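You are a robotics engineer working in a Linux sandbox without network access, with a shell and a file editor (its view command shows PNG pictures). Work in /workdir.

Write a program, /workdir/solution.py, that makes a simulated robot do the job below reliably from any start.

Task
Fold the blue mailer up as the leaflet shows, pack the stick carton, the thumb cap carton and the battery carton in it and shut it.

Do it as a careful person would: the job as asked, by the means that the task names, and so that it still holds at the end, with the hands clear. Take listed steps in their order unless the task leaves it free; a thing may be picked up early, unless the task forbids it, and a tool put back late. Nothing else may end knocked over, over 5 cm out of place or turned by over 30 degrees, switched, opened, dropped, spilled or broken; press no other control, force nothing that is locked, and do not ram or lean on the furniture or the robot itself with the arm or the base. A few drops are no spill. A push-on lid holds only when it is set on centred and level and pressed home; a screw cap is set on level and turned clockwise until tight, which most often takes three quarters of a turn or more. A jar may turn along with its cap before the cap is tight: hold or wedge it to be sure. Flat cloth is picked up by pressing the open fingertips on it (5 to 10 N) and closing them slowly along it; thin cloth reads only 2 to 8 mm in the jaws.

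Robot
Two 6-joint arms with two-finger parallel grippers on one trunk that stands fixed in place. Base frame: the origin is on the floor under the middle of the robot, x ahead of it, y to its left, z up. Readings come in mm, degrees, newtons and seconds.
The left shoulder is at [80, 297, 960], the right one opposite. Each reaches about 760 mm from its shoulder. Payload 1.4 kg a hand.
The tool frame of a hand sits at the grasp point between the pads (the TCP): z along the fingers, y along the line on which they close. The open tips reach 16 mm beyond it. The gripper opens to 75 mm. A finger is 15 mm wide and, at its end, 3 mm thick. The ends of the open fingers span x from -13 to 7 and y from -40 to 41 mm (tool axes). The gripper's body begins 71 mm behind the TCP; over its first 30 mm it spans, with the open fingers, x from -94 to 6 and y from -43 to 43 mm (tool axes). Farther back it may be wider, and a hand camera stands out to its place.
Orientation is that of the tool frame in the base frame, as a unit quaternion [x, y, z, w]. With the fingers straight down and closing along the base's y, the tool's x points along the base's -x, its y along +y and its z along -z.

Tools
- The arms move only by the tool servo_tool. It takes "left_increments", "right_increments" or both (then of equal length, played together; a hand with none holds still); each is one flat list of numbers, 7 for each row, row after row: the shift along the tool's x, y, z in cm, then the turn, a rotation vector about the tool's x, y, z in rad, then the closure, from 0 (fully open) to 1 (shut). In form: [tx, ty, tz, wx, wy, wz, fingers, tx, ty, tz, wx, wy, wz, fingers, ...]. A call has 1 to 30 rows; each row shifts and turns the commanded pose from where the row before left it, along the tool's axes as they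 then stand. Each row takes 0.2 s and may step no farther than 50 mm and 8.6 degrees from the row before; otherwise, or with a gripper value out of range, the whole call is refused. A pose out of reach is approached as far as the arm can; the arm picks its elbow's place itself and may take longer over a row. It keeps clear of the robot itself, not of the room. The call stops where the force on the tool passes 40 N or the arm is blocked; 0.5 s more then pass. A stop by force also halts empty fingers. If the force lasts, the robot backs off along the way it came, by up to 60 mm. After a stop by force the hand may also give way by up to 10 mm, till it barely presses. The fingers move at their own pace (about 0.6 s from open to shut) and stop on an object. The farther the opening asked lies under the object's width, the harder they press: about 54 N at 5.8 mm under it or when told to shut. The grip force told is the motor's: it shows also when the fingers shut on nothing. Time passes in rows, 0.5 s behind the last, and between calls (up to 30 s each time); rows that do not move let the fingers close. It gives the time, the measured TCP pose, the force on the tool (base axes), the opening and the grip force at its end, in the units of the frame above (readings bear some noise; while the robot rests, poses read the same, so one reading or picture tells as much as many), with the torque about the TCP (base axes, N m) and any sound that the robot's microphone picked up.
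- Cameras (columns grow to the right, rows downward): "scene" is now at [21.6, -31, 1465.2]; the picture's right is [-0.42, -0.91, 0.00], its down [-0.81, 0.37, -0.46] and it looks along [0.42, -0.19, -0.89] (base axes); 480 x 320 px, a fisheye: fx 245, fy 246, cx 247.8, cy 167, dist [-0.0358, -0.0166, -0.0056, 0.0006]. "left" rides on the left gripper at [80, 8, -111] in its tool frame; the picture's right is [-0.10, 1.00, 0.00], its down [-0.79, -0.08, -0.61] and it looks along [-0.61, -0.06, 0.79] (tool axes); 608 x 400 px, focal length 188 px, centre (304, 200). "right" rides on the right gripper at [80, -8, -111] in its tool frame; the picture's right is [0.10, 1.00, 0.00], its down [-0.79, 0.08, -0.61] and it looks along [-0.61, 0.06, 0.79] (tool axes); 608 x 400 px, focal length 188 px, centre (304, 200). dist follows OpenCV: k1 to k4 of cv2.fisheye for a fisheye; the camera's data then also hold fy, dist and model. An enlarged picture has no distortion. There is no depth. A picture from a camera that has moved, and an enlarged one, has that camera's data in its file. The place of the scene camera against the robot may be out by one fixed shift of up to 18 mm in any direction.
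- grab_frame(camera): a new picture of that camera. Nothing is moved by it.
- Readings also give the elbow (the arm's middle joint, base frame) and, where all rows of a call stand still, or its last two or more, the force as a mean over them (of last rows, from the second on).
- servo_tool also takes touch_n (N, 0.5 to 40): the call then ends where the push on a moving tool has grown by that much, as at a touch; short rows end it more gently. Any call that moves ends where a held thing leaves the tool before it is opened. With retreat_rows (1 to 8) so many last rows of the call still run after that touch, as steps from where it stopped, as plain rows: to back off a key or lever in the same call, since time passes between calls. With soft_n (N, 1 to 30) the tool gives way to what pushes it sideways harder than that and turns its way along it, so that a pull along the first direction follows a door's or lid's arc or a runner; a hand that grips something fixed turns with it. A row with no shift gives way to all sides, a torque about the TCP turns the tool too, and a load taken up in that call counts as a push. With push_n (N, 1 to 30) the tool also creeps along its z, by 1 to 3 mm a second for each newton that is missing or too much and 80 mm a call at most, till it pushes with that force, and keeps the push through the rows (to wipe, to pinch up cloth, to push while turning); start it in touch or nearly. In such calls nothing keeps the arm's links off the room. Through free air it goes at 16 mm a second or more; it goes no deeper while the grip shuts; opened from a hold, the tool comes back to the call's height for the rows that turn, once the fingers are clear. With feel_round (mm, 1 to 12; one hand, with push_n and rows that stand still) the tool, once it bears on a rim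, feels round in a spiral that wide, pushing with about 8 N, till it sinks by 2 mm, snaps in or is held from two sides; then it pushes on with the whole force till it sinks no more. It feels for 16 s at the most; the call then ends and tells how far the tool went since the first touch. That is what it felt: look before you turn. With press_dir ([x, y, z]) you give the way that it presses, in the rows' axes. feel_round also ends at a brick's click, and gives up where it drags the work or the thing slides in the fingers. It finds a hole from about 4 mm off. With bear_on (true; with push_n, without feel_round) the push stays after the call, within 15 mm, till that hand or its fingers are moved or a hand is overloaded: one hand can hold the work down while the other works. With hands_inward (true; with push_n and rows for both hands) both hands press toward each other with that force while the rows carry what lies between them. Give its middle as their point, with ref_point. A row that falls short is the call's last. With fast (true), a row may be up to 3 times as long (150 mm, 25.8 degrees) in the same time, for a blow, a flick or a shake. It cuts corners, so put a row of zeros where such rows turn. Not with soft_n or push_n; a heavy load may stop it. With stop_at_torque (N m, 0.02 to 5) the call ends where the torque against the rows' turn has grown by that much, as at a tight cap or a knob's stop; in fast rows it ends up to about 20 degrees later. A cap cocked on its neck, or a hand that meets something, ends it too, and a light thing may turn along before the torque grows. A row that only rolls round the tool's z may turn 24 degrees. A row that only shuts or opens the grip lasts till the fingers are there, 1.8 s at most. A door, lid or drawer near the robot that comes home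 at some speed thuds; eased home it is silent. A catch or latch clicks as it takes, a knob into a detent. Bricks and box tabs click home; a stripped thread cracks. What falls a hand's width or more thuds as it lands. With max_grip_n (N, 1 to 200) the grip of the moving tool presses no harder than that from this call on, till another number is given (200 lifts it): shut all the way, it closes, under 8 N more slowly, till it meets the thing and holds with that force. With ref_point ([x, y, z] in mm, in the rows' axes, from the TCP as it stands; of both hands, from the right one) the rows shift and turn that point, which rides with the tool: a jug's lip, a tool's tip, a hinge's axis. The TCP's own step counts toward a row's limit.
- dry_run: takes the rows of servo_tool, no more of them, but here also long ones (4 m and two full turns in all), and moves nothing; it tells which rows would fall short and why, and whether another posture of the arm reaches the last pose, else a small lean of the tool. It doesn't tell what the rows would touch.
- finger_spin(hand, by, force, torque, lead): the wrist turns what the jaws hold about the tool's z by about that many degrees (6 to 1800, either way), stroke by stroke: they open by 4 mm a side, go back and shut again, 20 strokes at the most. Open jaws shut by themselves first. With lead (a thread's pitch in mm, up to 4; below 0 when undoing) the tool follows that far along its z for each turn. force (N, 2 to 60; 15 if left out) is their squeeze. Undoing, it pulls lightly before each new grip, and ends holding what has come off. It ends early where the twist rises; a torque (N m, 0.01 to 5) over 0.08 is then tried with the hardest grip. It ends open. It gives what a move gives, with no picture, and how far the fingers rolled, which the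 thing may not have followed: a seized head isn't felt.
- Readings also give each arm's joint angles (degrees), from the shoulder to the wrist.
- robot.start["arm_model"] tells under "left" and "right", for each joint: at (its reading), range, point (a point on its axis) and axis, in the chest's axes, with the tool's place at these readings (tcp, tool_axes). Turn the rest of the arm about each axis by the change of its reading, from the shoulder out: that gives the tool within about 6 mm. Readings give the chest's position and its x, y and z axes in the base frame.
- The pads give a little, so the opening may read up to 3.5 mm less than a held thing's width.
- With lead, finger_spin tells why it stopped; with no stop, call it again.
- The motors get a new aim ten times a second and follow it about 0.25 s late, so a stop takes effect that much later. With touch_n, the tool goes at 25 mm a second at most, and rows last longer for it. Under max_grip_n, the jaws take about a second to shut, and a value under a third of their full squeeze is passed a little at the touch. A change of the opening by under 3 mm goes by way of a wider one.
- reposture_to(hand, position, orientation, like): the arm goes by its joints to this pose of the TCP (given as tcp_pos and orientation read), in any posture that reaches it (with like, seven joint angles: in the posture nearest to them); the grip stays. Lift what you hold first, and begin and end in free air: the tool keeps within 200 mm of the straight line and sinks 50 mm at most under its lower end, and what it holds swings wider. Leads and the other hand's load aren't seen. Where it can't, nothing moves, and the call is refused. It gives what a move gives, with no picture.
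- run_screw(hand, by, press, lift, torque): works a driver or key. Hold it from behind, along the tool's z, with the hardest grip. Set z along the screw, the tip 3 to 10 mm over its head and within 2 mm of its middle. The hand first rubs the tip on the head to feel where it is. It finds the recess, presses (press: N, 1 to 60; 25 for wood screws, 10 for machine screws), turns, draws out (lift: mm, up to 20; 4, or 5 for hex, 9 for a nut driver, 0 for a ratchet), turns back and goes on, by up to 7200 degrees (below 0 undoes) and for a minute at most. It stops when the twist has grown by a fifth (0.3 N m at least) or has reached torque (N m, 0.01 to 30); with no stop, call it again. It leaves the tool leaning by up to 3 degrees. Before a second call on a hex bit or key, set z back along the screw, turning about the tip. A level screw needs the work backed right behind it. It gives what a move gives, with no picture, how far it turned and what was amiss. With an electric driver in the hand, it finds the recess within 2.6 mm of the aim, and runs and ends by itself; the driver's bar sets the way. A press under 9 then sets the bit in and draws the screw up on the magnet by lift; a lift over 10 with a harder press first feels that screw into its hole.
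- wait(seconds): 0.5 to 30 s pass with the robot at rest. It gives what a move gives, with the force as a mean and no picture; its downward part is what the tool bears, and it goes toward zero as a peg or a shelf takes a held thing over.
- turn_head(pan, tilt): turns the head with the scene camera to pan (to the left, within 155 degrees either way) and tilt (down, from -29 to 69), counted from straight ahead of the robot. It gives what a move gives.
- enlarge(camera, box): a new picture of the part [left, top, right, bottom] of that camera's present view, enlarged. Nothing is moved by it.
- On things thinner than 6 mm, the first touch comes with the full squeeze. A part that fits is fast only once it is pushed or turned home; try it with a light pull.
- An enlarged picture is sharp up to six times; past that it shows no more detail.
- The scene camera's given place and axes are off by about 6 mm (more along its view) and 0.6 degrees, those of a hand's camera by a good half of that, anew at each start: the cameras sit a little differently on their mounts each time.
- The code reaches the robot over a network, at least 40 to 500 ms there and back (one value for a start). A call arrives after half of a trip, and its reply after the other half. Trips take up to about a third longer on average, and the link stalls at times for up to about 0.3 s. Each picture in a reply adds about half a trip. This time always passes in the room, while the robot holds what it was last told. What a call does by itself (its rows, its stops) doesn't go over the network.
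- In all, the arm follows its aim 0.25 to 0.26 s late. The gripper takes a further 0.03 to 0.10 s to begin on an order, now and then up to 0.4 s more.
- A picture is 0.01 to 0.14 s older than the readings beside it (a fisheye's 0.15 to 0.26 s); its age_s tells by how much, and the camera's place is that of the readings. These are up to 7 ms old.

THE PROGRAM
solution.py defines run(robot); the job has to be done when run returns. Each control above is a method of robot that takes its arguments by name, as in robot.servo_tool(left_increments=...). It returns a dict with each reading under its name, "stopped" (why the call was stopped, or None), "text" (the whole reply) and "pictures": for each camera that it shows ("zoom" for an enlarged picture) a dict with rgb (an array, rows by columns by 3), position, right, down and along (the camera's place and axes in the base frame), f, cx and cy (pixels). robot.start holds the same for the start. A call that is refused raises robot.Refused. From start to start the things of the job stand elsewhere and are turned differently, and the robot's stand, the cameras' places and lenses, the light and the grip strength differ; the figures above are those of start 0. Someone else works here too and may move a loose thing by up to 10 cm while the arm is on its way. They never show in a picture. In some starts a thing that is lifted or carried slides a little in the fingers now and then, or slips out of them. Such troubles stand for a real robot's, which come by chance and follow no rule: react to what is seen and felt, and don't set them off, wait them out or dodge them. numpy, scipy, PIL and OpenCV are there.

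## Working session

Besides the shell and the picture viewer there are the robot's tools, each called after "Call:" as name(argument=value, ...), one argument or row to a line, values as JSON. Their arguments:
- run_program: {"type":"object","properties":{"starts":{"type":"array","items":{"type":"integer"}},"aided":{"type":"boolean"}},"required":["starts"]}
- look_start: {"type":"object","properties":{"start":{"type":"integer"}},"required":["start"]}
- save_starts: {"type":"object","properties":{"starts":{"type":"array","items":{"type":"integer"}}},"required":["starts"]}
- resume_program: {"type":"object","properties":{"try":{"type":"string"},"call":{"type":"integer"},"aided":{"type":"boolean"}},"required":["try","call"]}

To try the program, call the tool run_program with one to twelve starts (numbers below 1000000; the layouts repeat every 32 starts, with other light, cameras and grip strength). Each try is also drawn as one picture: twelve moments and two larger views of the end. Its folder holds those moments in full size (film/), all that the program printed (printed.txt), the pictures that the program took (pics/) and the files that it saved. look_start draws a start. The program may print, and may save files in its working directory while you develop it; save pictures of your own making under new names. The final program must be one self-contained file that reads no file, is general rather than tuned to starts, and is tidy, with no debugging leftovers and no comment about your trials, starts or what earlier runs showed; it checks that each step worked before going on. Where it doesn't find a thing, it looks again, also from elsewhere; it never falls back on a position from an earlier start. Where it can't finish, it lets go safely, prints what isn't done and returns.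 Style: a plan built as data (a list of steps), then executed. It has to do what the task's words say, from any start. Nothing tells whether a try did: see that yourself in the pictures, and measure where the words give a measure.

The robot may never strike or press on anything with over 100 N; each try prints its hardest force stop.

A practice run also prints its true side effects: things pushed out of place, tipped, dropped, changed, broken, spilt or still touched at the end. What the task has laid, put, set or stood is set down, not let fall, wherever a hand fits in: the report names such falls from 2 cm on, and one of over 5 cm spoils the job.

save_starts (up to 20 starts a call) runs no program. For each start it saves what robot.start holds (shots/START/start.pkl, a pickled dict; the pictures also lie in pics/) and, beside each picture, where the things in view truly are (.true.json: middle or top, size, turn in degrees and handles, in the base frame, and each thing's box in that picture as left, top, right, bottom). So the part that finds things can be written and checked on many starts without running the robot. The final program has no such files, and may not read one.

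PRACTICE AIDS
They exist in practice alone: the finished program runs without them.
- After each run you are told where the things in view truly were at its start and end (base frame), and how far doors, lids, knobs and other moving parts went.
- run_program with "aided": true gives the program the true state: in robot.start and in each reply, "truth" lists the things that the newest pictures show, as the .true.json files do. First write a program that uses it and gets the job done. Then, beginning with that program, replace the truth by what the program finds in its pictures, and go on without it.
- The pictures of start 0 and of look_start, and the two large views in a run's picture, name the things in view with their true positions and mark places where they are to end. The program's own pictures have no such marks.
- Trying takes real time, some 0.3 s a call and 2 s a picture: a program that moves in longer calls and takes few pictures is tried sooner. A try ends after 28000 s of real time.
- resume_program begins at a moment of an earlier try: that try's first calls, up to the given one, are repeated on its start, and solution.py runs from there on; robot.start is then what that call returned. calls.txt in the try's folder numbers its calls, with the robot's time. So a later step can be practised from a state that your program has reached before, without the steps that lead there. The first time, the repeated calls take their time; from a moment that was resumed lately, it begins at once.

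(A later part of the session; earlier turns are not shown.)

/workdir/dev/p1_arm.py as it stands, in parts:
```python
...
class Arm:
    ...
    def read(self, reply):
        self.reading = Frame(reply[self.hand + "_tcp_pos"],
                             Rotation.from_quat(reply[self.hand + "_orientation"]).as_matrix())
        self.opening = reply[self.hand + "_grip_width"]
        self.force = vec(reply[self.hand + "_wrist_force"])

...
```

```bash
cd /workdir && ls -la . dev && cat mk.sh && cat dev/p0_geom.py dev/p1_arm.py
```

```text
.:
total 6204
drwxr-xr-x  8 agent agent    4096 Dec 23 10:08 .
drwxr-xr-x 22 root  root     4096 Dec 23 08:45 ..
drwxr-xr-x  2 agent agent    4096 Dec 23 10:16 __pycache__
-rw-r--r--  1 agent agent   39280 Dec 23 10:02 cal.pkl
drwxr-xr-x  2 agent agent    4096 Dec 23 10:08 dev
-rwxr-xr-x  1 agent agent      60 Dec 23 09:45 last.sh
-rw-r--r--  1 agent agent 1159212 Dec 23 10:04 m.png
-rwxr-xr-x  1 agent agent     439 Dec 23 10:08 mk.sh
-rw-r--r--  1 agent agent     616 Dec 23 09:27 mont.py
drwxr-xr-x  2 agent agent    4096 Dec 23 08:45 pics
-rw-r--r--  1 agent agent 1815180 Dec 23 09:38 rect.png
-rw-r--r--  1 agent agent 1806719 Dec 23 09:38 rect_raw.png
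drwxr-xr-x 16 agent agent    4096 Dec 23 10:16 runs
drwxr-xr-x 34 agent agent    4096 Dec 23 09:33 shots
-rw-r--r--  1 agent agent 1463093 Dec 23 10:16 solution.py
drwxr-xr-x  3 agent agent    4096 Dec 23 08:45 start0
-rwxr-xr-x  1 agent agent     117 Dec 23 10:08 zs.sh

dev:
total 100
drwxr-xr-x 2 agent agent 4096 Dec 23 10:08 .
drwxr-xr-x 8 agent agent 4096 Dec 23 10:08 ..
-rw-r--r-- 1 agent agent 1024 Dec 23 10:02 an1.py
-rw-r--r-- 1 agent agent 1569 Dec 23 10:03 an2.py
-rw-r--r-- 1 agent agent 1436 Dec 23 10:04 an3.py
-rw-r--r-- 1 agent agent 5920 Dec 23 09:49 base.py
-rw-r--r-- 1 agent agent 2224 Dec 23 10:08 dbg.py
-rw-r--r-- 1 agent agent  891 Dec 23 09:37 e1.py
-rw-r--r-- 1 agent agent  582 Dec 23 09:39 e2.py
-rw-r--r-- 1 agent agent 1316 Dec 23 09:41 e3.py
-rw-r--r-- 1 agent agent 1520 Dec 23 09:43 e4.py
-rw-r--r-- 1 agent agent 1571 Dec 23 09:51 e5.py
-rw-r--r-- 1 agent agent 1000 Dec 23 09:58 e6.py
-rw-r--r-- 1 agent agent 4259 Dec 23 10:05 p0_geom.py
-rw-r--r-- 1 agent agent 7813 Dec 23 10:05 p1_arm.py
-rw-r--r-- 1 agent agent 5152 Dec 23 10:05 p2_vision.py
-rw-r--r-- 1 agent agent 2727 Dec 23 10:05 p3_calib.py
-rw-r--r-- 1 agent agent  782 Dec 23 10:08 p4_job.py
-rw-r--r-- 1 agent agent  325 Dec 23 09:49 st.py
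-rw-r--r-- 1 agent agent 2800 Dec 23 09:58 vis0.py
-rw-r--r-- 1 agent agent 1977 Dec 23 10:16 x1.py
#!/bin/bash
# mk.sh experiment.py [run_dir state_name]
cd /workdir; cat dev/p[0-9]* dev/dbg.py $1 > solution.py
if [ -n "$2" ]; then python3 - "$2" "$3" <<'P'
import sys,base64,pickle,glob
d=sorted(glob.glob(f'runs/{sys.argv[1]}*'))[-1]
b=open(f'{d}/st_{sys.argv[2]}.pkl','rb').read()
open('solution.py','a').write(f"\nSTATE={base64.b64encode(b)!r}\n"); print('resume',d,'call',pickle.loads(b)['n'])
P
fi
python3 -m py_compile solution.py
import cv2
import numpy as np
from scipy.optimize import least_squares
from scipy.spatial.transform import Rotation

HANDS = {"left": 1, "right": -1}
X, Y, Z = np.eye(3)


class Failed(Exception):
    """A step that could not be done."""


# ---------------------------------------------------------------- geometry

def vec(*values):
    return np.array(values, float).ravel()


def unit(v):
    v = np.asarray(v, float)
    return v / np.linalg.norm(v)


def turn(rotvec):
    """Rotation matrix of a rotation vector in degrees."""
    return cv2.Rodrigues(np.radians(np.asarray(rotvec, float)))[0]


def turn_of(R):
    """Rotation vector, in degrees, of a rotation matrix."""
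    return np.degrees(Rotation.from_matrix(R).as_rotvec())


def cos(deg):
    return np.cos(np.radians(deg))


def sin(deg):
    return np.sin(np.radians(deg))


def heading(v):
    return np.degrees(np.arctan2(v[1], v[0]))


def wrap(deg, period=360):
    return (deg + period / 2) % period - period / 2


def lean(azimuth, tilt):
    """The downward direction, leant by tilt so that it points toward azimuth."""
    return vec(sin(tilt) * cos(azimuth), sin(tilt) * sin(azimuth), -cos(tilt))


def tool_axes(z, x):
    """Tool axes with the fingers along z and the camera's side toward x."""
    z = unit(z)
    y = unit(np.cross(z, x))
    return np.column_stack([np.cross(y, z), y, z])


class Frame:
    """A rigid placement: origin p and axes R."""

    def __init__(self, p=(0, 0, 0), R=np.eye(3)):
        self.p, self.R = np.array(p, float), np.array(R, float)

    def __call__(self, points):
        return np.asarray(points, float) @ self.R.T + self.p

    def __matmul__(self, other):
        return Frame(self(other.p), self.R @ other.R)

    def inverse(self):
        return Frame(-self.R.T @ self.p, self.R.T)

    def toward(self, other, share):
        return Frame(self.p + share * (other.p - self.p), self.R @ turn(share * turn_of(self.R.T @ other.R)))


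def level_frame(x, y, z, yaw):
    return Frame((x, y, z), turn(Z * yaw))


# -------------------------------------------------------------- kinematics

WRIST_TO_TCP = vec(44, 0, 166.3)
TIP = vec(0, 0, 16)
OPENING = 75.0


def shoulder(hand):
    return vec(60, 300 * HANDS[hand], 960)


def chain(hand, q):
    """Tool frame, joint points and joint axes at the angles q."""
    s = HANDS[hand]
    links = (((0, 0, 0), -s * Z, 0), ((20, 0, 0), Y, 0), ((0, 0, 264), Y, 0),
             ((-60, 0, 245), Y, 0), ((0, 0, 74), -s * X, 90), ((0, 0, 0), -s * Z, 0))
    p, R, points, axes = shoulder(hand), np.eye(3), [], []
    for angle, (link, axis, zero) in zip(q, links):
        p = p + R @ link
        points.append(p)
        axes.append(R @ axis)
        R = R @ turn(axis * (angle - zero))
    return Frame(p + R @ WRIST_TO_TCP, R), np.array(points), np.array(axes)


def solve_joints(hand, tool):
    """Joint angles for a tool frame, and how far (degrees) they stay from their limits."""
    s = HANDS[hand]
    wrist = tool(-WRIST_TO_TCP) - shoulder(hand)
    yaw = heading(wrist)
    M = turn(-Z * yaw) @ tool.R
    pitch = wrap(np.degrees(np.arctan2(M[0, 2], M[2, 2])) - 120) + 120
    side = -np.degrees(np.arcsin(np.clip(M[1, 2], -1, 1)))
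    roll = np.degrees(np.arctan2(M[1, 0], M[1, 1]))
    r, z = np.hypot(*wrist[:2]) - 20 - 74 * sin(pitch), wrist[2] - 74 * cos(pitch)
    upper, fore, span = 264.0, 252.24, np.hypot(r, z)
    bend = np.arccos(np.clip((span ** 2 - upper ** 2 - fore ** 2) / (2 * upper * fore), -1, 1))
    lift = np.degrees(np.arctan2(r, z) - np.arctan2(fore * np.sin(bend), upper + fore * np.cos(bend)))
    elbow = np.degrees(bend) + 13.76
    q = vec(-s * yaw, lift, elbow, pitch - lift - elbow, 90 - s * side, -s * roll)
    margin = min(88 - abs(q[3]), 88 - abs(side), 118 - abs(roll), 175 - elbow, (upper + fore - span) / 2)
    return q, margin


def joint_torques(points, axes, at, force):
    return np.cross(axes, at - points) @ force / 1000


def gravity_torques(tool, points, axes):
    masses = ((1.5, points[1:3].mean(0), 2), (1.0, points[2:4].mean(0), 3), (0.45, points[3], 3),
              (0.4, points[4], 4), (0.7, tool((-40, 0, -95)), 6))
    return sum(joint_torques(points, axes, at, -9.81 * kg * Z) * (np.arange(6) < n) for kg, at, n in masses)


# -------------------------------------------------------------------- arms

STIFFNESS = np.radians([80, 80, 80, 15, 10, 10])
TRAIL = vec(0.22, 0.75, 0.45, 0.33, 0.45, 0.38)
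SAG = vec(0, 0.1, 0.1, 0.45, 0.15, 0)


class Aim:
    """A waypoint: a tool frame, the opening and the force that the fingertips are to give."""

    def __init__(self, tool, opening=0.0, force=(0, 0, 0)):
        self.tool, self.opening, self.force = tool, float(opening), np.array(force, float)

    def toward(self, other, share):
        return Aim(self.tool.toward(other.tool, share), self.opening + share * (other.opening - self.opening),
                   self.force + share * (other.force - self.force))

    def shifted(self, shift, force=(0, 0, 0)):
        return Aim(Frame(self.tool.p + shift, self.tool.R), self.opening, force)

    def opened(self, opening):
        return Aim(self.tool, opening, self.force)


class Arm:
    """One arm: what it reads, what it was told, and how both differ from where it truly is."""

    def __init__(self, hand, reply):
        self.hand = hand
        self.errors = np.zeros(18)
        self.read(reply)
        self.settle()

    def read(self, reply):
        self.reading = Frame(reply[self.hand + "_tcp_pos"],
                             Rotation.from_quat(reply[self.hand + "_orientation"]).as_matrix())
        self.opening = reply[self.hand + "_grip_width"]
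        self.force = vec(reply[self.hand + "_wrist_force"])

    def settle(self):
        """Take the measured pose as the commanded one, as the robot does after a stop."""
        self.command = self.reading
        self.aim = Aim(self.tool, getattr(self, "aim", self).opening)
        self.joints = solve_joints(self.hand, self.reading)[0]
        self.slack = np.zeros(6)

    def base_error(self, errors):
        pivot = shoulder(self.hand)
        return Frame(pivot + errors[:3], turn(errors[3:6])) @ Frame(-pivot)

    def true_tool(self, reading, errors):
        q = solve_joints(self.hand, reading)[0]
        q = q + errors[6:12] + SAG * gravity_torques(*chain(self.hand, q))
        return self.base_error(errors) @ chain(self.hand, q)[0]

    def mount_error(self, errors):
        return Frame(errors[12:15], turn(errors[15:18]))

    @property
    def tool(self):
        return self.true_tool(self.reading, self.errors)

    def joints_for(self, tool):
        q, margin = solve_joints(self.hand, self.base_error(self.errors).inverse() @ tool)
        return q - self.errors[6:12] - SAG * gravity_torques(*chain(self.hand, q)), margin

    def margin(self, aims):
        return min(solve_joints(self.hand, chain(self.hand, q)[0])[1] if m > 0 else m
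                   for q, m in (self.joints_for(aim.tool) for aim in aims))

    def path(self, aims, step):
        """The waypoints filled in so that no step is longer than step mm or 6 degrees."""
        filled, last = [], self.aim
        for aim in aims:
            length = max(np.linalg.norm(aim.tool.p - last.tool.p) / step,
                         np.linalg.norm(turn_of(last.tool.R.T @ aim.tool.R)) / min(6, step / 3),
                         np.linalg.norm(aim.force - last.force) / 5)
            count = max(1, int(np.ceil(length - 1e-6)))
            filled += [last.toward(aim, (i + 1) / count) for i in range(count)]
            last = aim
        return filled

    def rows_to(self, aim):
        """Servo rows to one waypoint, leading the joints by their friction and by the wanted force."""
        q = self.joints_for(aim.tool)[0]
        tool, points, axes = chain(self.hand, q)
        self.slack = np.clip(self.slack + 2 * (q - self.joints), -TRAIL, TRAIL)
        lead = joint_torques(points, axes, tool(TIP), aim.force) / STIFFNESS
        goal = chain(self.hand, q + self.slack + lead)[0]
        size = max(np.linalg.norm(goal.p - self.command.p) / 48,
                   np.linalg.norm(turn_of(self.command.R.T @ goal.R)) / 8.4)
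        count, start, rows = max(1, int(np.ceil(size))), self.command, []
        for i in range(count):
            following = start.toward(goal, (i + 1) / count)
            step = self.command.inverse() @ following
            rows.append([*step.p / 10, *np.radians(turn_of(step.R)), np.clip(1 - aim.opening / OPENING, 0, 1)])
            self.command = following
        self.aim, self.joints = aim, q
        return rows


class Body:
    """The robot with both arms."""

    def __init__(self, robot):
        self.robot = robot
        self.arms = {hand: Arm(hand, robot.start) for hand in HANDS}
        self.head_error = Frame()
        self.reply = robot.start

    def note(self, reply):
        self.reply = reply
        for arm in self.arms.values():
            arm.read(reply)

    def move(self, step=30, **ways):
        """Play lists of waypoints, one list for each hand named; False if the robot stopped early."""
        paths = {hand: self.arms[hand].path(aims, step) for hand, aims in ways.items()}
        rows = {hand: [] for hand in paths}
        for i in range(max(map(len, paths.values()))):
            for hand, path in paths.items():
                rows[hand] += self.arms[hand].rows_to(path[min(i, len(path) - 1)])
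            longest = max(map(len, rows.values()))
            for played in rows.values():
                played += [[0] * 6 + played[-1][6:]] * (longest - len(played))
        for first in range(0, longest, 30):
            self.note(self.robot.servo_tool(**{
                hand + "_increments": [float(v) for row in played[first:first + 30] for v in row]
                for hand, played in rows.items()}))
            if self.reply["stopped"]:
                self.halted(ways)
                return False
        return True

    def halted(self, hands):
        print("STOPPED", self.reply["stopped"])
        for hand in hands:
            self.arms[hand].settle()

    def swing(self, hand, aim):
        """Waypoints to an aim along a straight line of the joints."""
        arm = self.arms[hand]
        start, end = (solve_joints(hand, a.tool)[0] for a in (arm.aim, aim))
        count = int(np.abs(end - start).max() / 5) + 1
        return [Aim(chain(hand, start + (end - start) * (i + 1) / count)[0], aim.opening) for i in range(count)]

    def reposture(self, hand, tool):
        arm = self.arms[hand]
        self.note(self.robot.reposture_to(hand=hand, position=tool.p.tolist(),
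                                          orientation=Rotation.from_matrix(tool.R).as_quat().tolist()))
        arm.settle()
        arm.command = tool

    def picture(self, camera):
        data = self.robot.grab_frame(camera=camera)["pictures"][camera]
        return View(data, self.camera_error(camera))

    def camera_error(self, camera):
        if camera == "scene":
            return self.head_error
        arm = self.arms[camera]
        return arm.tool @ arm.mount_error(arm.errors) @ arm.reading.inverse()

    def face(self, point):
        """Turn the head toward a point and take a picture."""
        way = point - self.robot.start["pictures"]["scene"]["position"][2] * Z
        tilt = np.degrees(np.arctan2(-way[2], np.hypot(*way[:2])))
        self.note(self.robot.turn_head(pan=float(heading(way)), tilt=float(min(tilt, 68))))
        self.wide = self.picture("scene")
        return self.wide

    def close_up(self, point, radius):
        """An enlarged picture from the head of what lies within radius of a point."""
        middle = self.wide.project(point)
        half = self.wide.f * radius / np.linalg.norm(point - self.wide.frame.p)
        height, width = self.wide.rgb.shape[:2]
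        box = np.clip(vec(middle - half, middle + half), 0, (width, height) * 2)
        data = self.robot.enlarge(camera="scene", box=[int(v) for v in box])["pictures"]["zoom"]
        return View(data, self.head_error)
```

```bash
cd /workdir && cat dev/p2_vision.py dev/p3_calib.py dev/p4_job.py dev/dbg.py dev/x1.py
```

```text
# ------------------------------------------------------------------ vision

class View:
    """A picture with its camera."""

    def __init__(self, data, error):
        self.rgb, self.f = data["rgb"], data["f"]
        self.scale = vec(data["f"], data.get("fy", data["f"]))
        self.centre = vec(data["cx"], data["cy"])
        self.dist = data["dist"] if data.get("model") == "fisheye" else None
        axes = Rotation.from_matrix(np.column_stack([data["right"], data["down"], data["along"]])).as_matrix()
        self.stated = Frame(data["position"], axes)
        self.frame = error @ self.stated
        smooth = cv2.GaussianBlur(self.rgb.astype(np.float32), (0, 0), 0.7)
        self.blue = (smooth[..., 2] - smooth[..., 0]) / (smooth[..., 2] + smooth[..., 0] + 25)

    def project(self, points):
        c = (np.asarray(points, float) - self.frame.p) @ self.frame.R
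        if self.dist is None:
            gain = 1 / np.maximum(c[..., 2:], 1e-3)
        else:
            r = np.linalg.norm(c[..., :2], axis=-1, keepdims=True) + 1e-9
            angle = np.arctan2(r, c[..., 2:])
            gain = angle * np.polyval([*self.dist[::-1], 1], angle ** 2) / r
        return self.centre + self.scale * gain * c[..., :2]

    def sample(self, image, pixels):
        grid = (np.clip(pixels, -1e4, 1e4) - 0.5).astype(np.float32)
        return cv2.remap(image, grid[..., 0], grid[..., 1], cv2.INTER_LINEAR)


def blank_outline():
    """The right half of the flat blank's cut edges, the card on their left."""
    ear = [(128, 54.5), (132, 58), (132, 104), (107, 118.5), (85, 120), (85, 122.3)]
    front = [(0, -111.5), (7.4, -114.6), (10.5, -122.3)] + [(x, -y) for x, y in ear[::-1]]
    side = [(132, -53), (159.5, -53), (159.8, -48.5), (235, -45.5), (235, 45.5), (159.8, 48.5), (159.5, 53), (132, 53)]
    wing = [(76.7, 124.5), (88, 125.5), (100, 130), (112, 137.5), (125, 149.5), (138.5, 166), (138.5, 192.5),
            (76.7, 214), (76.7, 221.5), (72, 221.9)]
    tuck = [(50 + 22 * cos(a), 263.7 + 22 * sin(a)) for a in np.linspace(0, 90, 5)] + [(0, 285.7)]
    return [front, side, ear, wing + tuck]


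def edge_samples(line, spacing=5):
    """Points along a polyline with their outward normals."""
    points, normals = [], []
    for a, b in zip(np.array(line[:-1], float), np.array(line[1:], float)):
        length = np.linalg.norm(b - a)
        count = int(length / spacing) if length > 6 else 0
        for share in (np.arange(count) + 0.5) / max(count, 1):
            points.append([*(a + share * (b - a)), 3])
            normals.append([(b - a)[1] / length, (a - b)[0] / length, 0])
    return np.reshape(points, (-1, 3)), np.reshape(normals, (-1, 3))


def flat_edges():
    points, normals = (np.vstack(part) for part in zip(*map(edge_samples, blank_outline())))
    return np.vstack([points, points * (-1, 1, 1)]), np.vstack([normals, normals * (-1, 1, 1)])


def find_edges(view, points, normals, reach):
    """For each model point: its pixel, the outward direction, how far off blue meets wood, and if it does."""
    pixels = view.project(points)
    along = view.project(points + 0.5 * np.cross(Z, normals)) - pixels
    out = along[:, ::-1] * (1, -1) / (np.linalg.norm(along, axis=1, keepdims=True) + 1e-9)
    out *= np.sign(((view.project(points + 0.5 * normals) - pixels) * out).sum(1, keepdims=True))
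    steps = np.arange(-reach - 3, reach + 3.01, 0.5)
    blue = view.sample(view.blue, pixels[:, None] + out[:, None] * steps[:, None])
    drop = (blue[:, 4:-8] - blue[:, 8:-4]) * (blue[:, :-12] > 0.12) * (blue[:, 12:] < -0.05)
    drop *= 1 - 0.5 * (steps[6:-6] / reach) ** 2
    best = np.clip(drop.argmax(1), 1, drop.shape[1] - 2)
    before, peak, after = (drop[np.arange(len(best)), best + i] for i in (-1, 0, 1))
    fine = 0.25 * (before - after) / np.minimum(before - 2 * peak + after, -1e-3) * (before > 0) * (after > 0)
    ahead = (points - view.frame.p) @ view.frame.R[:, 2] > 20
    return pixels, out, steps[6:-6][best] + np.clip(fine, -0.5, 0.5), (peak > 0.1) & ahead


def fit_flat(view, blank, reaches=(45, 45, 30, 20, 12, 8, 5, 4, 3, 3)):
    """Lay the flat blank's outline on a picture: its frame, the fit's information and the edge points met."""
    points, normals = flat_edges()
    for reach in reaches:
        placed = blank(points)
        pixels, out, miss, found = find_edges(view, placed, normals @ blank.R.T, reach)
        if found.sum() < 20:
            return blank, np.zeros((6, 6)), 0
        moves = [axis for axis in np.eye(3)] + [np.cross(axis, placed - blank.p) / 100 for axis in np.eye(3)]
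        J = np.column_stack([((view.project(placed + 0.1 * m) - pixels) * out).sum(1) * 10 for m in moves])
        change = np.zeros(6)
        for _ in range(6):
            weight = found / (1 + ((miss - J @ change) / max(0.5, reach / 6)) ** 2)
            information = (J.T * weight) @ J
            change = np.linalg.solve(information + np.eye(6) * 0.003 * reach, (J.T * weight) @ miss)
        blank = Frame(blank.p + change[:3], turn(np.degrees(change[3:] / 100)) @ blank.R)
    return blank, information, int((found & (np.abs(miss - J @ change) < 1)).sum())


# ------------------------------------------------------------- calibration

ERROR_SPREAD = np.repeat([15, 1.2, 2.5, 2.5, 3.5, 0.35], 3)


def calibrate(arm, blank, shots):
    """Fit the arm's errors to where its camera saw the blank from several poses."""
    def misses(errors):
        terms = [errors / ERROR_SPREAD]
        for reading, seen, root in shots:
            expected = arm.true_tool(reading, errors) @ arm.mount_error(errors) @ seen
            terms.append(root @ vec(expected.p - blank.p, np.radians(turn_of(expected.R @ blank.R.T)) * 100))
        return np.concatenate(terms)
    arm.errors = least_squares(misses, arm.errors, x_scale=ERROR_SPREAD, loss="soft_l1", f_scale=2).x
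    arm.aim = Aim(arm.true_tool(chain(arm.hand, arm.joints)[0], arm.errors), arm.aim.opening)


def sighting(body, hand, blank):
    """Where the hand's camera sees the blank, in the tool's axes, or None."""
    arm, view = body.arms[hand], body.picture(hand)
    seen, information, count = fit_flat(view, blank)
    if count < 70:
        return None
    lever = np.eye(6)
    lever[:3, 3:] = np.cross(np.eye(3), arm.tool.p - blank.p).T / 100
    spread = np.linalg.inv(information / 2 + 1e-6 * np.eye(6))
    back = np.linalg.inv(lever)
    spread = spread + back @ np.diag([0.5] * 3 + [0.25] * 3) ** 2 @ back.T
    root = np.linalg.cholesky(np.linalg.inv(spread)).T
    return arm.reading, arm.reading.inverse() @ body.camera_error(hand).inverse() @ seen, root


def park_aim(hand, opening=0):
    return Aim(Frame((270, 400 * HANDS[hand], 970), tool_axes(-Z, -X)), opening)


def calibration_aims(arm, blank):
    """Poses over the blank, with many rolls and leans, from which the hand's camera sees it."""
    s = HANDS[arm.hand]
    for roll, azimuth, tilt in ((0, 0, 10), (-80, 90, 35), (-80, -90, 20), (0, 180, 15), (0, 0, 45),
                                (80, 90, 20), (80, -90, 35)):
        for back in np.arange(0, 1, 0.1):
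            place = blank((0, 20, 90))
            place[:2] += back * (shoulder(arm.hand) - place)[:2] * 0.6
            out = heading(place - shoulder(arm.hand))
            R = tool_axes(lean(out + s * azimuth, tilt), turn(Z * (out + s * roll)) @ -X)
            aim = Aim(Frame(place, R))
            if arm.margin([aim]) > 6:
                yield aim
                break


def calibrate_arm(body, hand, blank):
    arm, shots = body.arms[hand], []
    for aim in calibration_aims(arm, blank):
        body.move(**{hand: body.swing(hand, aim) + [aim]}, step=45)
        shot = sighting(body, hand, blank)
        if shot:
            shots.append(shot)
            calibrate(arm, blank, shots)
    body.move(**{hand: body.swing(hand, park_aim(hand))}, step=45)
    return shots


# --------------------------------------------------------------------- job

class Job:
    """What is known of the mailer, and the moves that are made on it (in the mailer's own axes)."""

    def __init__(self, robot):
        self.body = Body(robot)
        self.box = None

    def aim(self, point, R, opening=0, force=(0, 0, 0), touch=TIP):
        """The waypoint that puts the tool's point touch at a point of the mailer."""
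        return Aim(self.box @ Frame(point, R) @ Frame(-vec(touch)), opening, self.box.R @ vec(force))

    def move(self, step=30, **ways):
        return self.body.move(step=step, **ways)


def lower_pad(R, opening=OPENING):
    """The tip of the pad that hangs lower, in the tool's axes."""
    return vec(0, -np.sign(R[2, 1]) * opening / 2, 16)


import pickle,base64
np.set_printoptions(precision=1,suppress=True,linewidth=170)
def true_blank(truth):
    t=[t for t in truth if t['name']=='blue mailer'][0]
    return level_frame(*t['centre'][:2],740,t['yaw'])
def short(n): return ''.join(w[0] for w in n.split()[2:]).upper()+('id' if n.endswith('lid') else '')
def angles(truth,all=False):
    o=[];m=''
    for t in truth or []:
        if t['name']=='blue mailer': m=f"M({t['centre'][0]:.0f},{t['centre'][1]:.0f},{t['centre'][2]:.0f}) {t['yaw']:.0f} t{t['tilt']:.0f} "
        if 'now' in t and (all or abs(t['now'])>.5): o.append(short(t['name'])+f"={t['now']:.0f}")
    return m+' '.join(sorted(o))
def pack(o):
    if isinstance(o,dict): return {k:pack(v) for k,v in o.items()}
    if isinstance(o,(list,tuple)): return type(o)(pack(v) for v in o)
    if type(o).__name__ in globals() and hasattr(o,'__dict__'): return {'@':type(o).__name__,**{k:pack(v) for k,v in vars(o).items() if k not in('robot','reply')}}
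    return o
def unpack(o):
    if isinstance(o,dict):
        d={k:unpack(v) for k,v in o.items() if k!='@'}
        if '@' in o: x=object.__new__(globals()[o['@']]); x.__dict__.update(d); return x
        return d
    if isinstance(o,(list,tuple)): return type(o)(unpack(v) for v in o)
    return o
class Spy:
    def __init__(s,r): s.r=r; s.start=r.start; s.truth=r.start.get('truth'); s.n=0
    def __getattr__(s,k):
        def f(**kw):
            s.n+=1; r=getattr(s.r,k)(**kw); s.truth=r.get('truth',s.truth); return r
        return f
STATE=None
def begin(robot,make):
    global SPY
    SPY=Spy(robot)
    if STATE is None: return make(SPY)
    d=pickle.loads(base64.b64decode(STATE)); j=unpack(d['job']); SPY.n=d['n']
    b=getattr(j,'body',j); b.robot=SPY; b.reply=robot.start; j.at_step=d['name']
    return j
def mark(j,name):
    pickle.dump(dict(job=pack(j),n=SPY.n,name=name),open(f'st_{name}.pkl','wb')); print(f'## {name} call {SPY.n}',angles(SPY.truth))
def stat(j,tag,h=None,off=TIP):
    s=''
    if h:
        a=j.body.arms[h]; I=j.box.inverse()
        s=f"tip{I(a.tool(off))} aim{I(a.aim.tool(off))} F{I.R@a.force} w{a.opening:.0f}"
    print(tag,s,angles(SPY.truth))
def shot(j,p=(0,0,40),r=190): j.body.close_up(j.box(p),r)
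def best(j,hand,make,options,good=18):
    sc=[(min(good,j.body.arms[hand].margin(make(*o[1:])))-o[0],o) for o in options]
    s,o=max(sc,key=lambda t:t[0]); print('   choose',o,round(s+o[0],1)); return o[1:]
def padR(az,tilt,side,swing):
    z=lean(az,tilt); R=tool_axes(z,turn(Z*(az+90*side))@X); return R@turn(Y*swing)
def test(j,hand,hinge,az,L,r,tops,chain=False):
    hinge=vec(hinge,1.5); d=lean(az,90)
    def T(R,a,r,Fr=0,Fz=0,g=75):
        u=-d*cos(a)+Z*sin(a); n=-d*sin(a)-Z*cos(a)
        return j.aim(hinge+r*u+1.5*n,R,g,-Fr*u-Fz*Z,lower_pad(R,g))
    def mk(side,swing):
        R=padR(az,10,side,swing); return [T(R,0,L+8),T(R,45,L),T(R,90,r)]
    side,swing=best(j,hand,mk,[(abs(s)*.2,sd,s) for sd in (1,-1) for s in range(-30,31,10)])
    R=padR(az,10,side,swing); off=lower_pad(R); mv=lambda w,**k:j.move(**{hand:w},**k)
    a=T(R,0,L+8)
    mv(j.body.swing(hand,a.shifted(Z*90))+[a.shifted(Z*15),T(R,0,L+8,0,1.5),T(R,0,L+8,0,1.5)]); stat(j,'down',hand,off)
    mv([T(R,0,L,1,1.5),T(R,0,L,6,1.5),T(R,0,L,6,1.5)],step=5); stat(j,'in',hand,off)
    for a0 in (0,20,40):
        k=.5 if chain else 1
        mv([T(R,k*a,L,5) for a in range(a0+4,a0+21,4)]); stat(j,f'up {a0+20}',hand,off)
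    R=padR(az,35,side,swing)
    mv([T(R,60*k,r)],step=10); stat(j,'under',hand,off)
    for top in tops:
        mv([T(R,a,r) for a in range(40,top+1,10)]+[T(R,top,r)]*2); stat(j,f'to {top}')
        if top==90: shot(j)
        mv([T(R,a,r) for a in range(top,10,-10)]); stat(j,'   back')
    j.body.robot.wait(seconds=20); stat(j,'   wait')
    mv([T(R,15,L+15),T(R,15,L+15).shifted(Z*120)]); stat(j,'   away')
    shot(j)
def run(robot):
    j=begin(robot,Job); b=j.body
    RL=tool_axes(lean(30,25),-Y)
    j.move(left=[j.aim((-70,20,60),RL),j.aim((-70,20,10),RL),j.aim((-70,20,3),RL,0,(0,0,-3)),j.aim((-70,20,3),RL,0,(0,0,-15))]); stat(j,'hold','left')
    test(j,'right',(85,80),180,47,36,(90,120,150,170))
    test(j,'right',(88,25),180,147,55,(60,90,120,150),True)
```

```bash
cd /workdir && python3 - <<'P'
s=open('dev/p0_geom.py').read()
s=s.replace("return np.array(values, float).ravel()","return np.hstack(values).astype(float)")
open('dev/p0_geom.py','w').write(s)
P
./mk.sh dev/x1.py 014 cal; ls runs runs/014_start11 start0/pics; cat shots/11/pics/000_scene.true.json | head -c 5000
```

```text
resume runs/014_start11 call 34
runs:
002_start14
004_start14
005_start28
006_start18
007_start11
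008_start11
009_start11
010_start11
011_start11
012_start11
012_start29
013_start11
014_start11
015_start11

runs/014_start11:
calls.txt
film
film.png
pics
printed.txt
solution.py
st_cal.pkl

start0/pics:
000_left.json
000_left.png
000_right.json
000_right.png
000_scene.json
000_scene.png
{"time_s": 0.0, "things": [{"name": "blue mailer", "centre": [407.0, 59.0, 741.0], "size": [176.0, 103.0, 3.0], "yaw": -83.0, "tilt": 0, "foot_top_z": [740.0, 743.0], "box": [159, 262, 214, 312]}, {"name": "stick carton", "centre": [381.0, -243.0, 748.0], "size": [62.0, 36.0, 17.0], "yaw": 163.0, "tilt": 0, "foot_top_z": [740.0, 757.0], "box": [263, 256, 277, 275]}, {"name": "blue mailer inside", "top": [411.0, 59.0, 743.0], "size": [132.0, 76.0], "yaw": -83.0}, {"name": "thumb cap carton", "centre": [583.0, -174.0, 748.0], "size": [52.0, 40.0, 16.0], "yaw": 2.0, "tilt": 0, "foot_top_z": [740.0, 756.0]}, {"name": "battery carton", "centre": [354.0, -139.0, 748.0], "size": [56.0, 36.0, 16.0], "yaw": -106.0, "tilt": 0, "foot_top_z": [740.0, 756.0], "box": [235, 276, 254, 288]}, {"name": "blue mailer front wall", "centre": [321.0, 48.0, 741.0], "moves": "turns", "axis": [-0.13, 0.99, 0.0], "pivot": [356.0, 52.0, 741.0], "now": 0.0, "shut_open": [90.0, 0.0], "box": [162, 284, 224, 331]}, {"name": "blue mailer right front ear", "centre": [336.0, -59.0, 741.0], "handles": [[342.0, -75.0, 741.0]], "moves": "turns", "axis": [-0.99, -0.13, 0.0], "pivot": [331.0, -37.0, 741.0], "now": -0.0, "shut_open": [90.0, 0.0], "box": [212, 285, 233, 307]}, {"name": "blue mailer left front ear", "centre": [308.0, 155.0, 741.0], "handles": [[310.0, 172.0, 741.0]], "moves": "turns", "axis": [0.99, 0.13, 0.0], "pivot": [309.0, 132.0, 741.0], "now": -0.0, "shut_open": [90.0, 0.0], "box": [152, 310, 174, 329]}, {"name":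 "blue mailer right inner wall", "centre": [432.0, -140.0, 741.0], "handles": [[436.0, -168.0, 741.0]], "moves": "turns", "axis": [-0.99, -0.13, 0.0], "pivot": [428.0, -106.0, 741.0], "now": -0.0, "shut_open": [90.0, 0.0], "box": [221, 254, 252, 279]}, {"name": "blue mailer right wall top", "centre": [428.0, -103.0, 741.0], "moves": "turns", "axis": [-0.99, -0.13, 0.0], "pivot": [427.0, -99.0, 741.0], "now": -0.0, "shut_open": [90.0, 0.0]}, {"name": "blue mailer right outer wall", "centre": [423.0, -64.0, 741.0], "moves": "turns", "axis": [-0.99, -0.13, 0.0], "pivot": [418.0, -29.0, 741.0], "now": -0.0, "shut_open": [90.0, 0.0], "box": [199, 256, 233, 290]}, {"name": "blue mailer left outer wall", "centre": [391.0, 182.0, 741.0], "moves": "turns", "axis": [0.99, 0.13, 0.0], "pivot": [396.0, 146.0, 741.0], "now": -0.0, "shut_open": [90.0, 0.0], "box": [136, 288, 162, 318]}, {"name": "blue mailer left wall top", "centre": [386.0, 220.0, 741.0], "moves": "turns", "axis": [0.99, 0.13, 0.0], "pivot": [387.0, 217.0, 741.0], "now": -0.0, "shut_open": [90.0, 0.0], "box": [135, 290, 145, 314]}, {"name": "blue mailer back wall", "centre": [493.0, 70.0, 741.0], "moves": "turns", "axis": [0.13, -0.99, 0.0], "pivot": [458.0, 65.0, 741.0], "now": -0.0, "shut_open": [90.0, 0.0], "box": [180, 250, 200, 272]}, {"name": "blue mailer right back ear", "centre": [505.0, -37.0, 741.0], "handles": [[504.0, -54.0, 741.0]], "moves": "turns", "axis": [-0.99, -0.13, 0.0], "pivot": [505.0, -14.0, 741.0], "now": 0.0, "shut_open": [90.0, 0.0], "box": [191, 249, 211, 265]}, {"name": "blue mailer left inner wall", "centre": [381.0, 258.0, 741.0], "handles": [[378.0, 285.0, 741.0]], "moves": "turns", "axis": [0.99, 0.13, 0.0], "pivot": [386.0, 224.0, 741.0], "now": -0.0, "shut_open": [90.0, 0.0], "box":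 [117, 287, 146, 324]}]}
```

Call:
resume_program(
  try="runs/014_start11",
  call=34,
  aided=true,
)

```text
start 11: the program ran to its end; ended at 198 s after 37 calls; force stops 0; side effects: spares box is still touched; picture: runs/016_start11/film.png
truly, at the start (base frame, mm): blue mailer middle [407.0, 59.0, 741.0], turned -83.0 degrees; stick carton middle [381.0, -243.0, 748.0], turned 163.0 degrees; blue mailer inside top [411.0, 59.0, 743.0], turned -83.0 degrees; thumb cap carton middle [583.0, -174.0, 748.0], turned 2.0 degrees; battery carton middle [354.0, -139.0, 748.0], turned -106.0 degrees; blue mailer front wall middle [321.0, 48.0, 741.0], turned to 0.0 degrees (shut 90.0, open 0.0); blue mailer right front ear middle [336.0, -59.0, 741.0], turned to -0.0 degrees (shut 90.0, open 0.0); blue mailer left front ear middle [308.0, 155.0, 741.0], turned to -0.0 degrees (shut 90.0, open 0.0); blue mailer right inner wall middle [432.0, -140.0, 741.0], turned to -0.0 degrees (shut 90.0, open 0.0); blue mailer right wall top middle [428.0, -103.0, 741.0], turned to -0.0 degrees (shut 90.0, open 0.0); blue mailer right outer wall middle [423.0, -64.0, 741.0], turned to -0.0 degrees (shut 90.0, open 0.0); blue mailer left outer wall middle [391.0, 182.0, 741.0], turned to -0.0 degrees (shut 90.0, open 0.0); blue mailer left wall top middle [386.0, 220.0, 741.0], turned to -0.0 degrees (shut 90.0, open 0.0); blue mailer back wall middle [493.0, 70.0, 741.0], turned to -0.0 degrees (shut 90.0, open 0.0); blue mailer right back ear middle [505.0, -37.0, 741.0], turned to 0.0 degrees (shut 90.0, open 0.0); blue mailer left inner wall middle [381.0, 258.0, 741.0], turned to -0.0 degrees (shut 90.0, open 0.0)
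truly, at the end (base frame, mm): blue mailer middle [407.0, 58.0, 741.0], turned -83.0 degrees; stick carton middle [381.0, -243.0, 748.0], turned 163.0 degrees; blue mailer inside top [411.0, 59.0, 743.0], turned -83.0 degrees; thumb cap carton middle [583.0, -174.0, 748.0], turned 2.0 degrees; battery carton middle [354.0, -139.0, 748.0], turned -106.0 degrees; blue mailer left outer wall middle [391.0, 181.0, 742.0], turned to 0.1 degrees (shut 90.0, open 0.0); blue mailer left back ear middle [478.0, 176.0, 742.0], turned to 0.1 degrees (shut 90.0, open 0.0); blue mailer left wall top middle [387.0, 220.0, 742.0], turned to -0.0 degrees (shut 90.0, open 0.0); blue mailer left front ear middle [309.0, 154.0, 742.0], turned to 0.0 degrees (shut 90.0, open 0.0); blue mailer back wall middle [494.0, 69.0, 741.0], turned to 0.0 degrees (shut 90.0, open 0.0); blue mailer left inner wall middle [382.0, 257.0, 742.0], turned to -0.0 degrees (shut 90.0, open 0.0); blue mailer front wall middle [321.0, 47.0, 742.0], turned to 0.0 degrees (shut 90.0, open 0.0); blue mailer left lid wing middle [564.0, 183.0, 741.0], turned to 0.0 degrees (shut 90.0, open 0.0); blue mailer lid middle [578.0, 80.0, 742.0], turned to -0.0 degrees (shut 90.0, open 0.0); blue mailer right inner wall middle [433.0, -141.0, 743.0], turned to 0.2 degrees (shut 90.0, open 0.0); blue mailer right back ear middle [506.0, -38.0, 742.0], turned to 0.0 degrees (shut 90.0, open 0.0)
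truly, parts that move: blue mailer front wall turns from 90 (shut) to 0 (open) degrees: 0 at the start, 0 to 0 on the way, 0 at the end; blue mailer right front ear turns from 90 (shut) to 0 (open) degrees: -0 at the start, -0 to -0 on the way, -0 at the end; blue mailer left front ear turns from 90 (shut) to 0 (open) degrees: -0 at the start, -0 to -0 on the way, 0 at the end; blue mailer right inner wall turns from 90 (shut) to 0 (open) degrees: -0 at the start, -0 to 10.2 on the way, 0.2 at the end; blue mailer right wall top turns from 90 (shut) to 0 (open) degrees: -0 at the start, -0 to 10.6 on the way, 0.1 at the end; blue mailer right outer wall turns from 90 (shut) to 0 (open) degrees: -0 at the start, -0 to 6.4 on the way, 0.6 at the end; blue mailer left outer wall turns from 90 (shut) to 0 (open) degrees: -0 at the start, -0 to 0.1 on the way, 0.1 at the end; blue mailer left wall top turns from 90 (shut) to 0 (open) degrees: -0 at the start, -0 to -0 on the way, -0 at the end
hold tip[-72.4  15.8   2.6] aim[-70.  20.   3.] F[-2.  -0.8 20.2] w0 M(407,59,741) -83 t0 
   choose (4.0, 1, -20) 18.0
down tip[139.5  75.6   2.6] aim[140.  80.   0.] F[ 0.3 -1.4  8.5] w75 M(407,59,741) -83 t0 
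in tip[128.8  74.6   3.3] aim[132.  80.   0.] F[ 6.4 -3.6  3.3] w75 M(407,59,741) -83 t0 
up 20 tip[129.1  75.1   8. ] aim[129.7  80.   16.2] F[ 4.4  0.7 -1. ] w75 M(407,59,741) -83 t0 RBE=4
up 40 tip[122.9  73.   17.4] aim[122.   80.   30.6] F[ 2.6 -1.7  0.2] w75 M(407,59,741) -83 t0 
up 60 tip[102.4  65.8  26.8] aim[109.8  80.   41.5] F[ 1.1 -1.7 -0.7] w75 M(407,59,741) -83 t0 
under tip[105.2  77.8  29.5] aim[104.3  80.   31.9] F[-0.1  0.6 -1. ] w75 M(407,59,741) -83 t0 
to 90  M(407,59,741) -83 t0 
   back  M(407,59,741) -83 t0 
to 120  M(407,59,741) -83 t0 
   back  M(407,59,741) -83 t0 
to 150  M(407,59,741) -83 t0 
   back  M(407,59,741) -83 t0 
to 170  M(407,59,741) -83 t0 
   back  M(407,59,741) -83 t0 
   wait  M(407,59,741) -83 t0 
   away  M(407,59,741) -83 t0 
   choose (2.0, 1, -10) 18.0
down tip[243.8  24.1   1.9] aim[243.  25.   0.] F[-0.1  1.   6.5] w75 M(407,59,741) -83 t0 
in tip[232.1  23.3   2.5] aim[235.  25.   0.] F[ 5.6 -2.7  2.7] w75 M(407,59,741) -83 t0 
up 20 tip[231.1  23.3  21.9] aim[233.   25.   25.5] F[ 4.5  0.2 -0.5] w75 M(407,59,741) -83 t0 RIW=4 ROW=3 RWT=5
up 40 tip[224.7  22.9  45.3] aim[226.6  25.   50.4] F[ 3.4 -0.1 -1.1] w75 M(407,59,741) -83 t0 RIW=10 ROW=6 RWT=11
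up 60 tip[198.5  20.2  66. ] aim[216.1  25.   73.7] F[ 0.8 -0.3 -2. ] w75 M(407,59,741) -83 t0 ROW=1
under tip[134.4  23.7  27.1] aim[136.4  25.   27.7] F[-1.4  0.5  0.7] w75 M(407,59,741) -83 t0 ROW=1
to 60  M(407,58,741) -83 t0 ROW=1
   back  M(407,58,741) -83 t0 ROW=1
to 90  M(407,58,741) -83 t0 ROW=1
   back  M(407,58,741) -83 t0 ROW=1
to 120  M(407,58,741) -83 t0 ROW=1
   back  M(407,58,741) -83 t0 ROW=1
to 150  M(407,58,741) -83 t0 ROW=1
   back  M(407,58,741) -83 t0 ROW=1
   wait  M(407,58,741) -83 t0 ROW=1
   away  M(407,58,741) -83 t0
```

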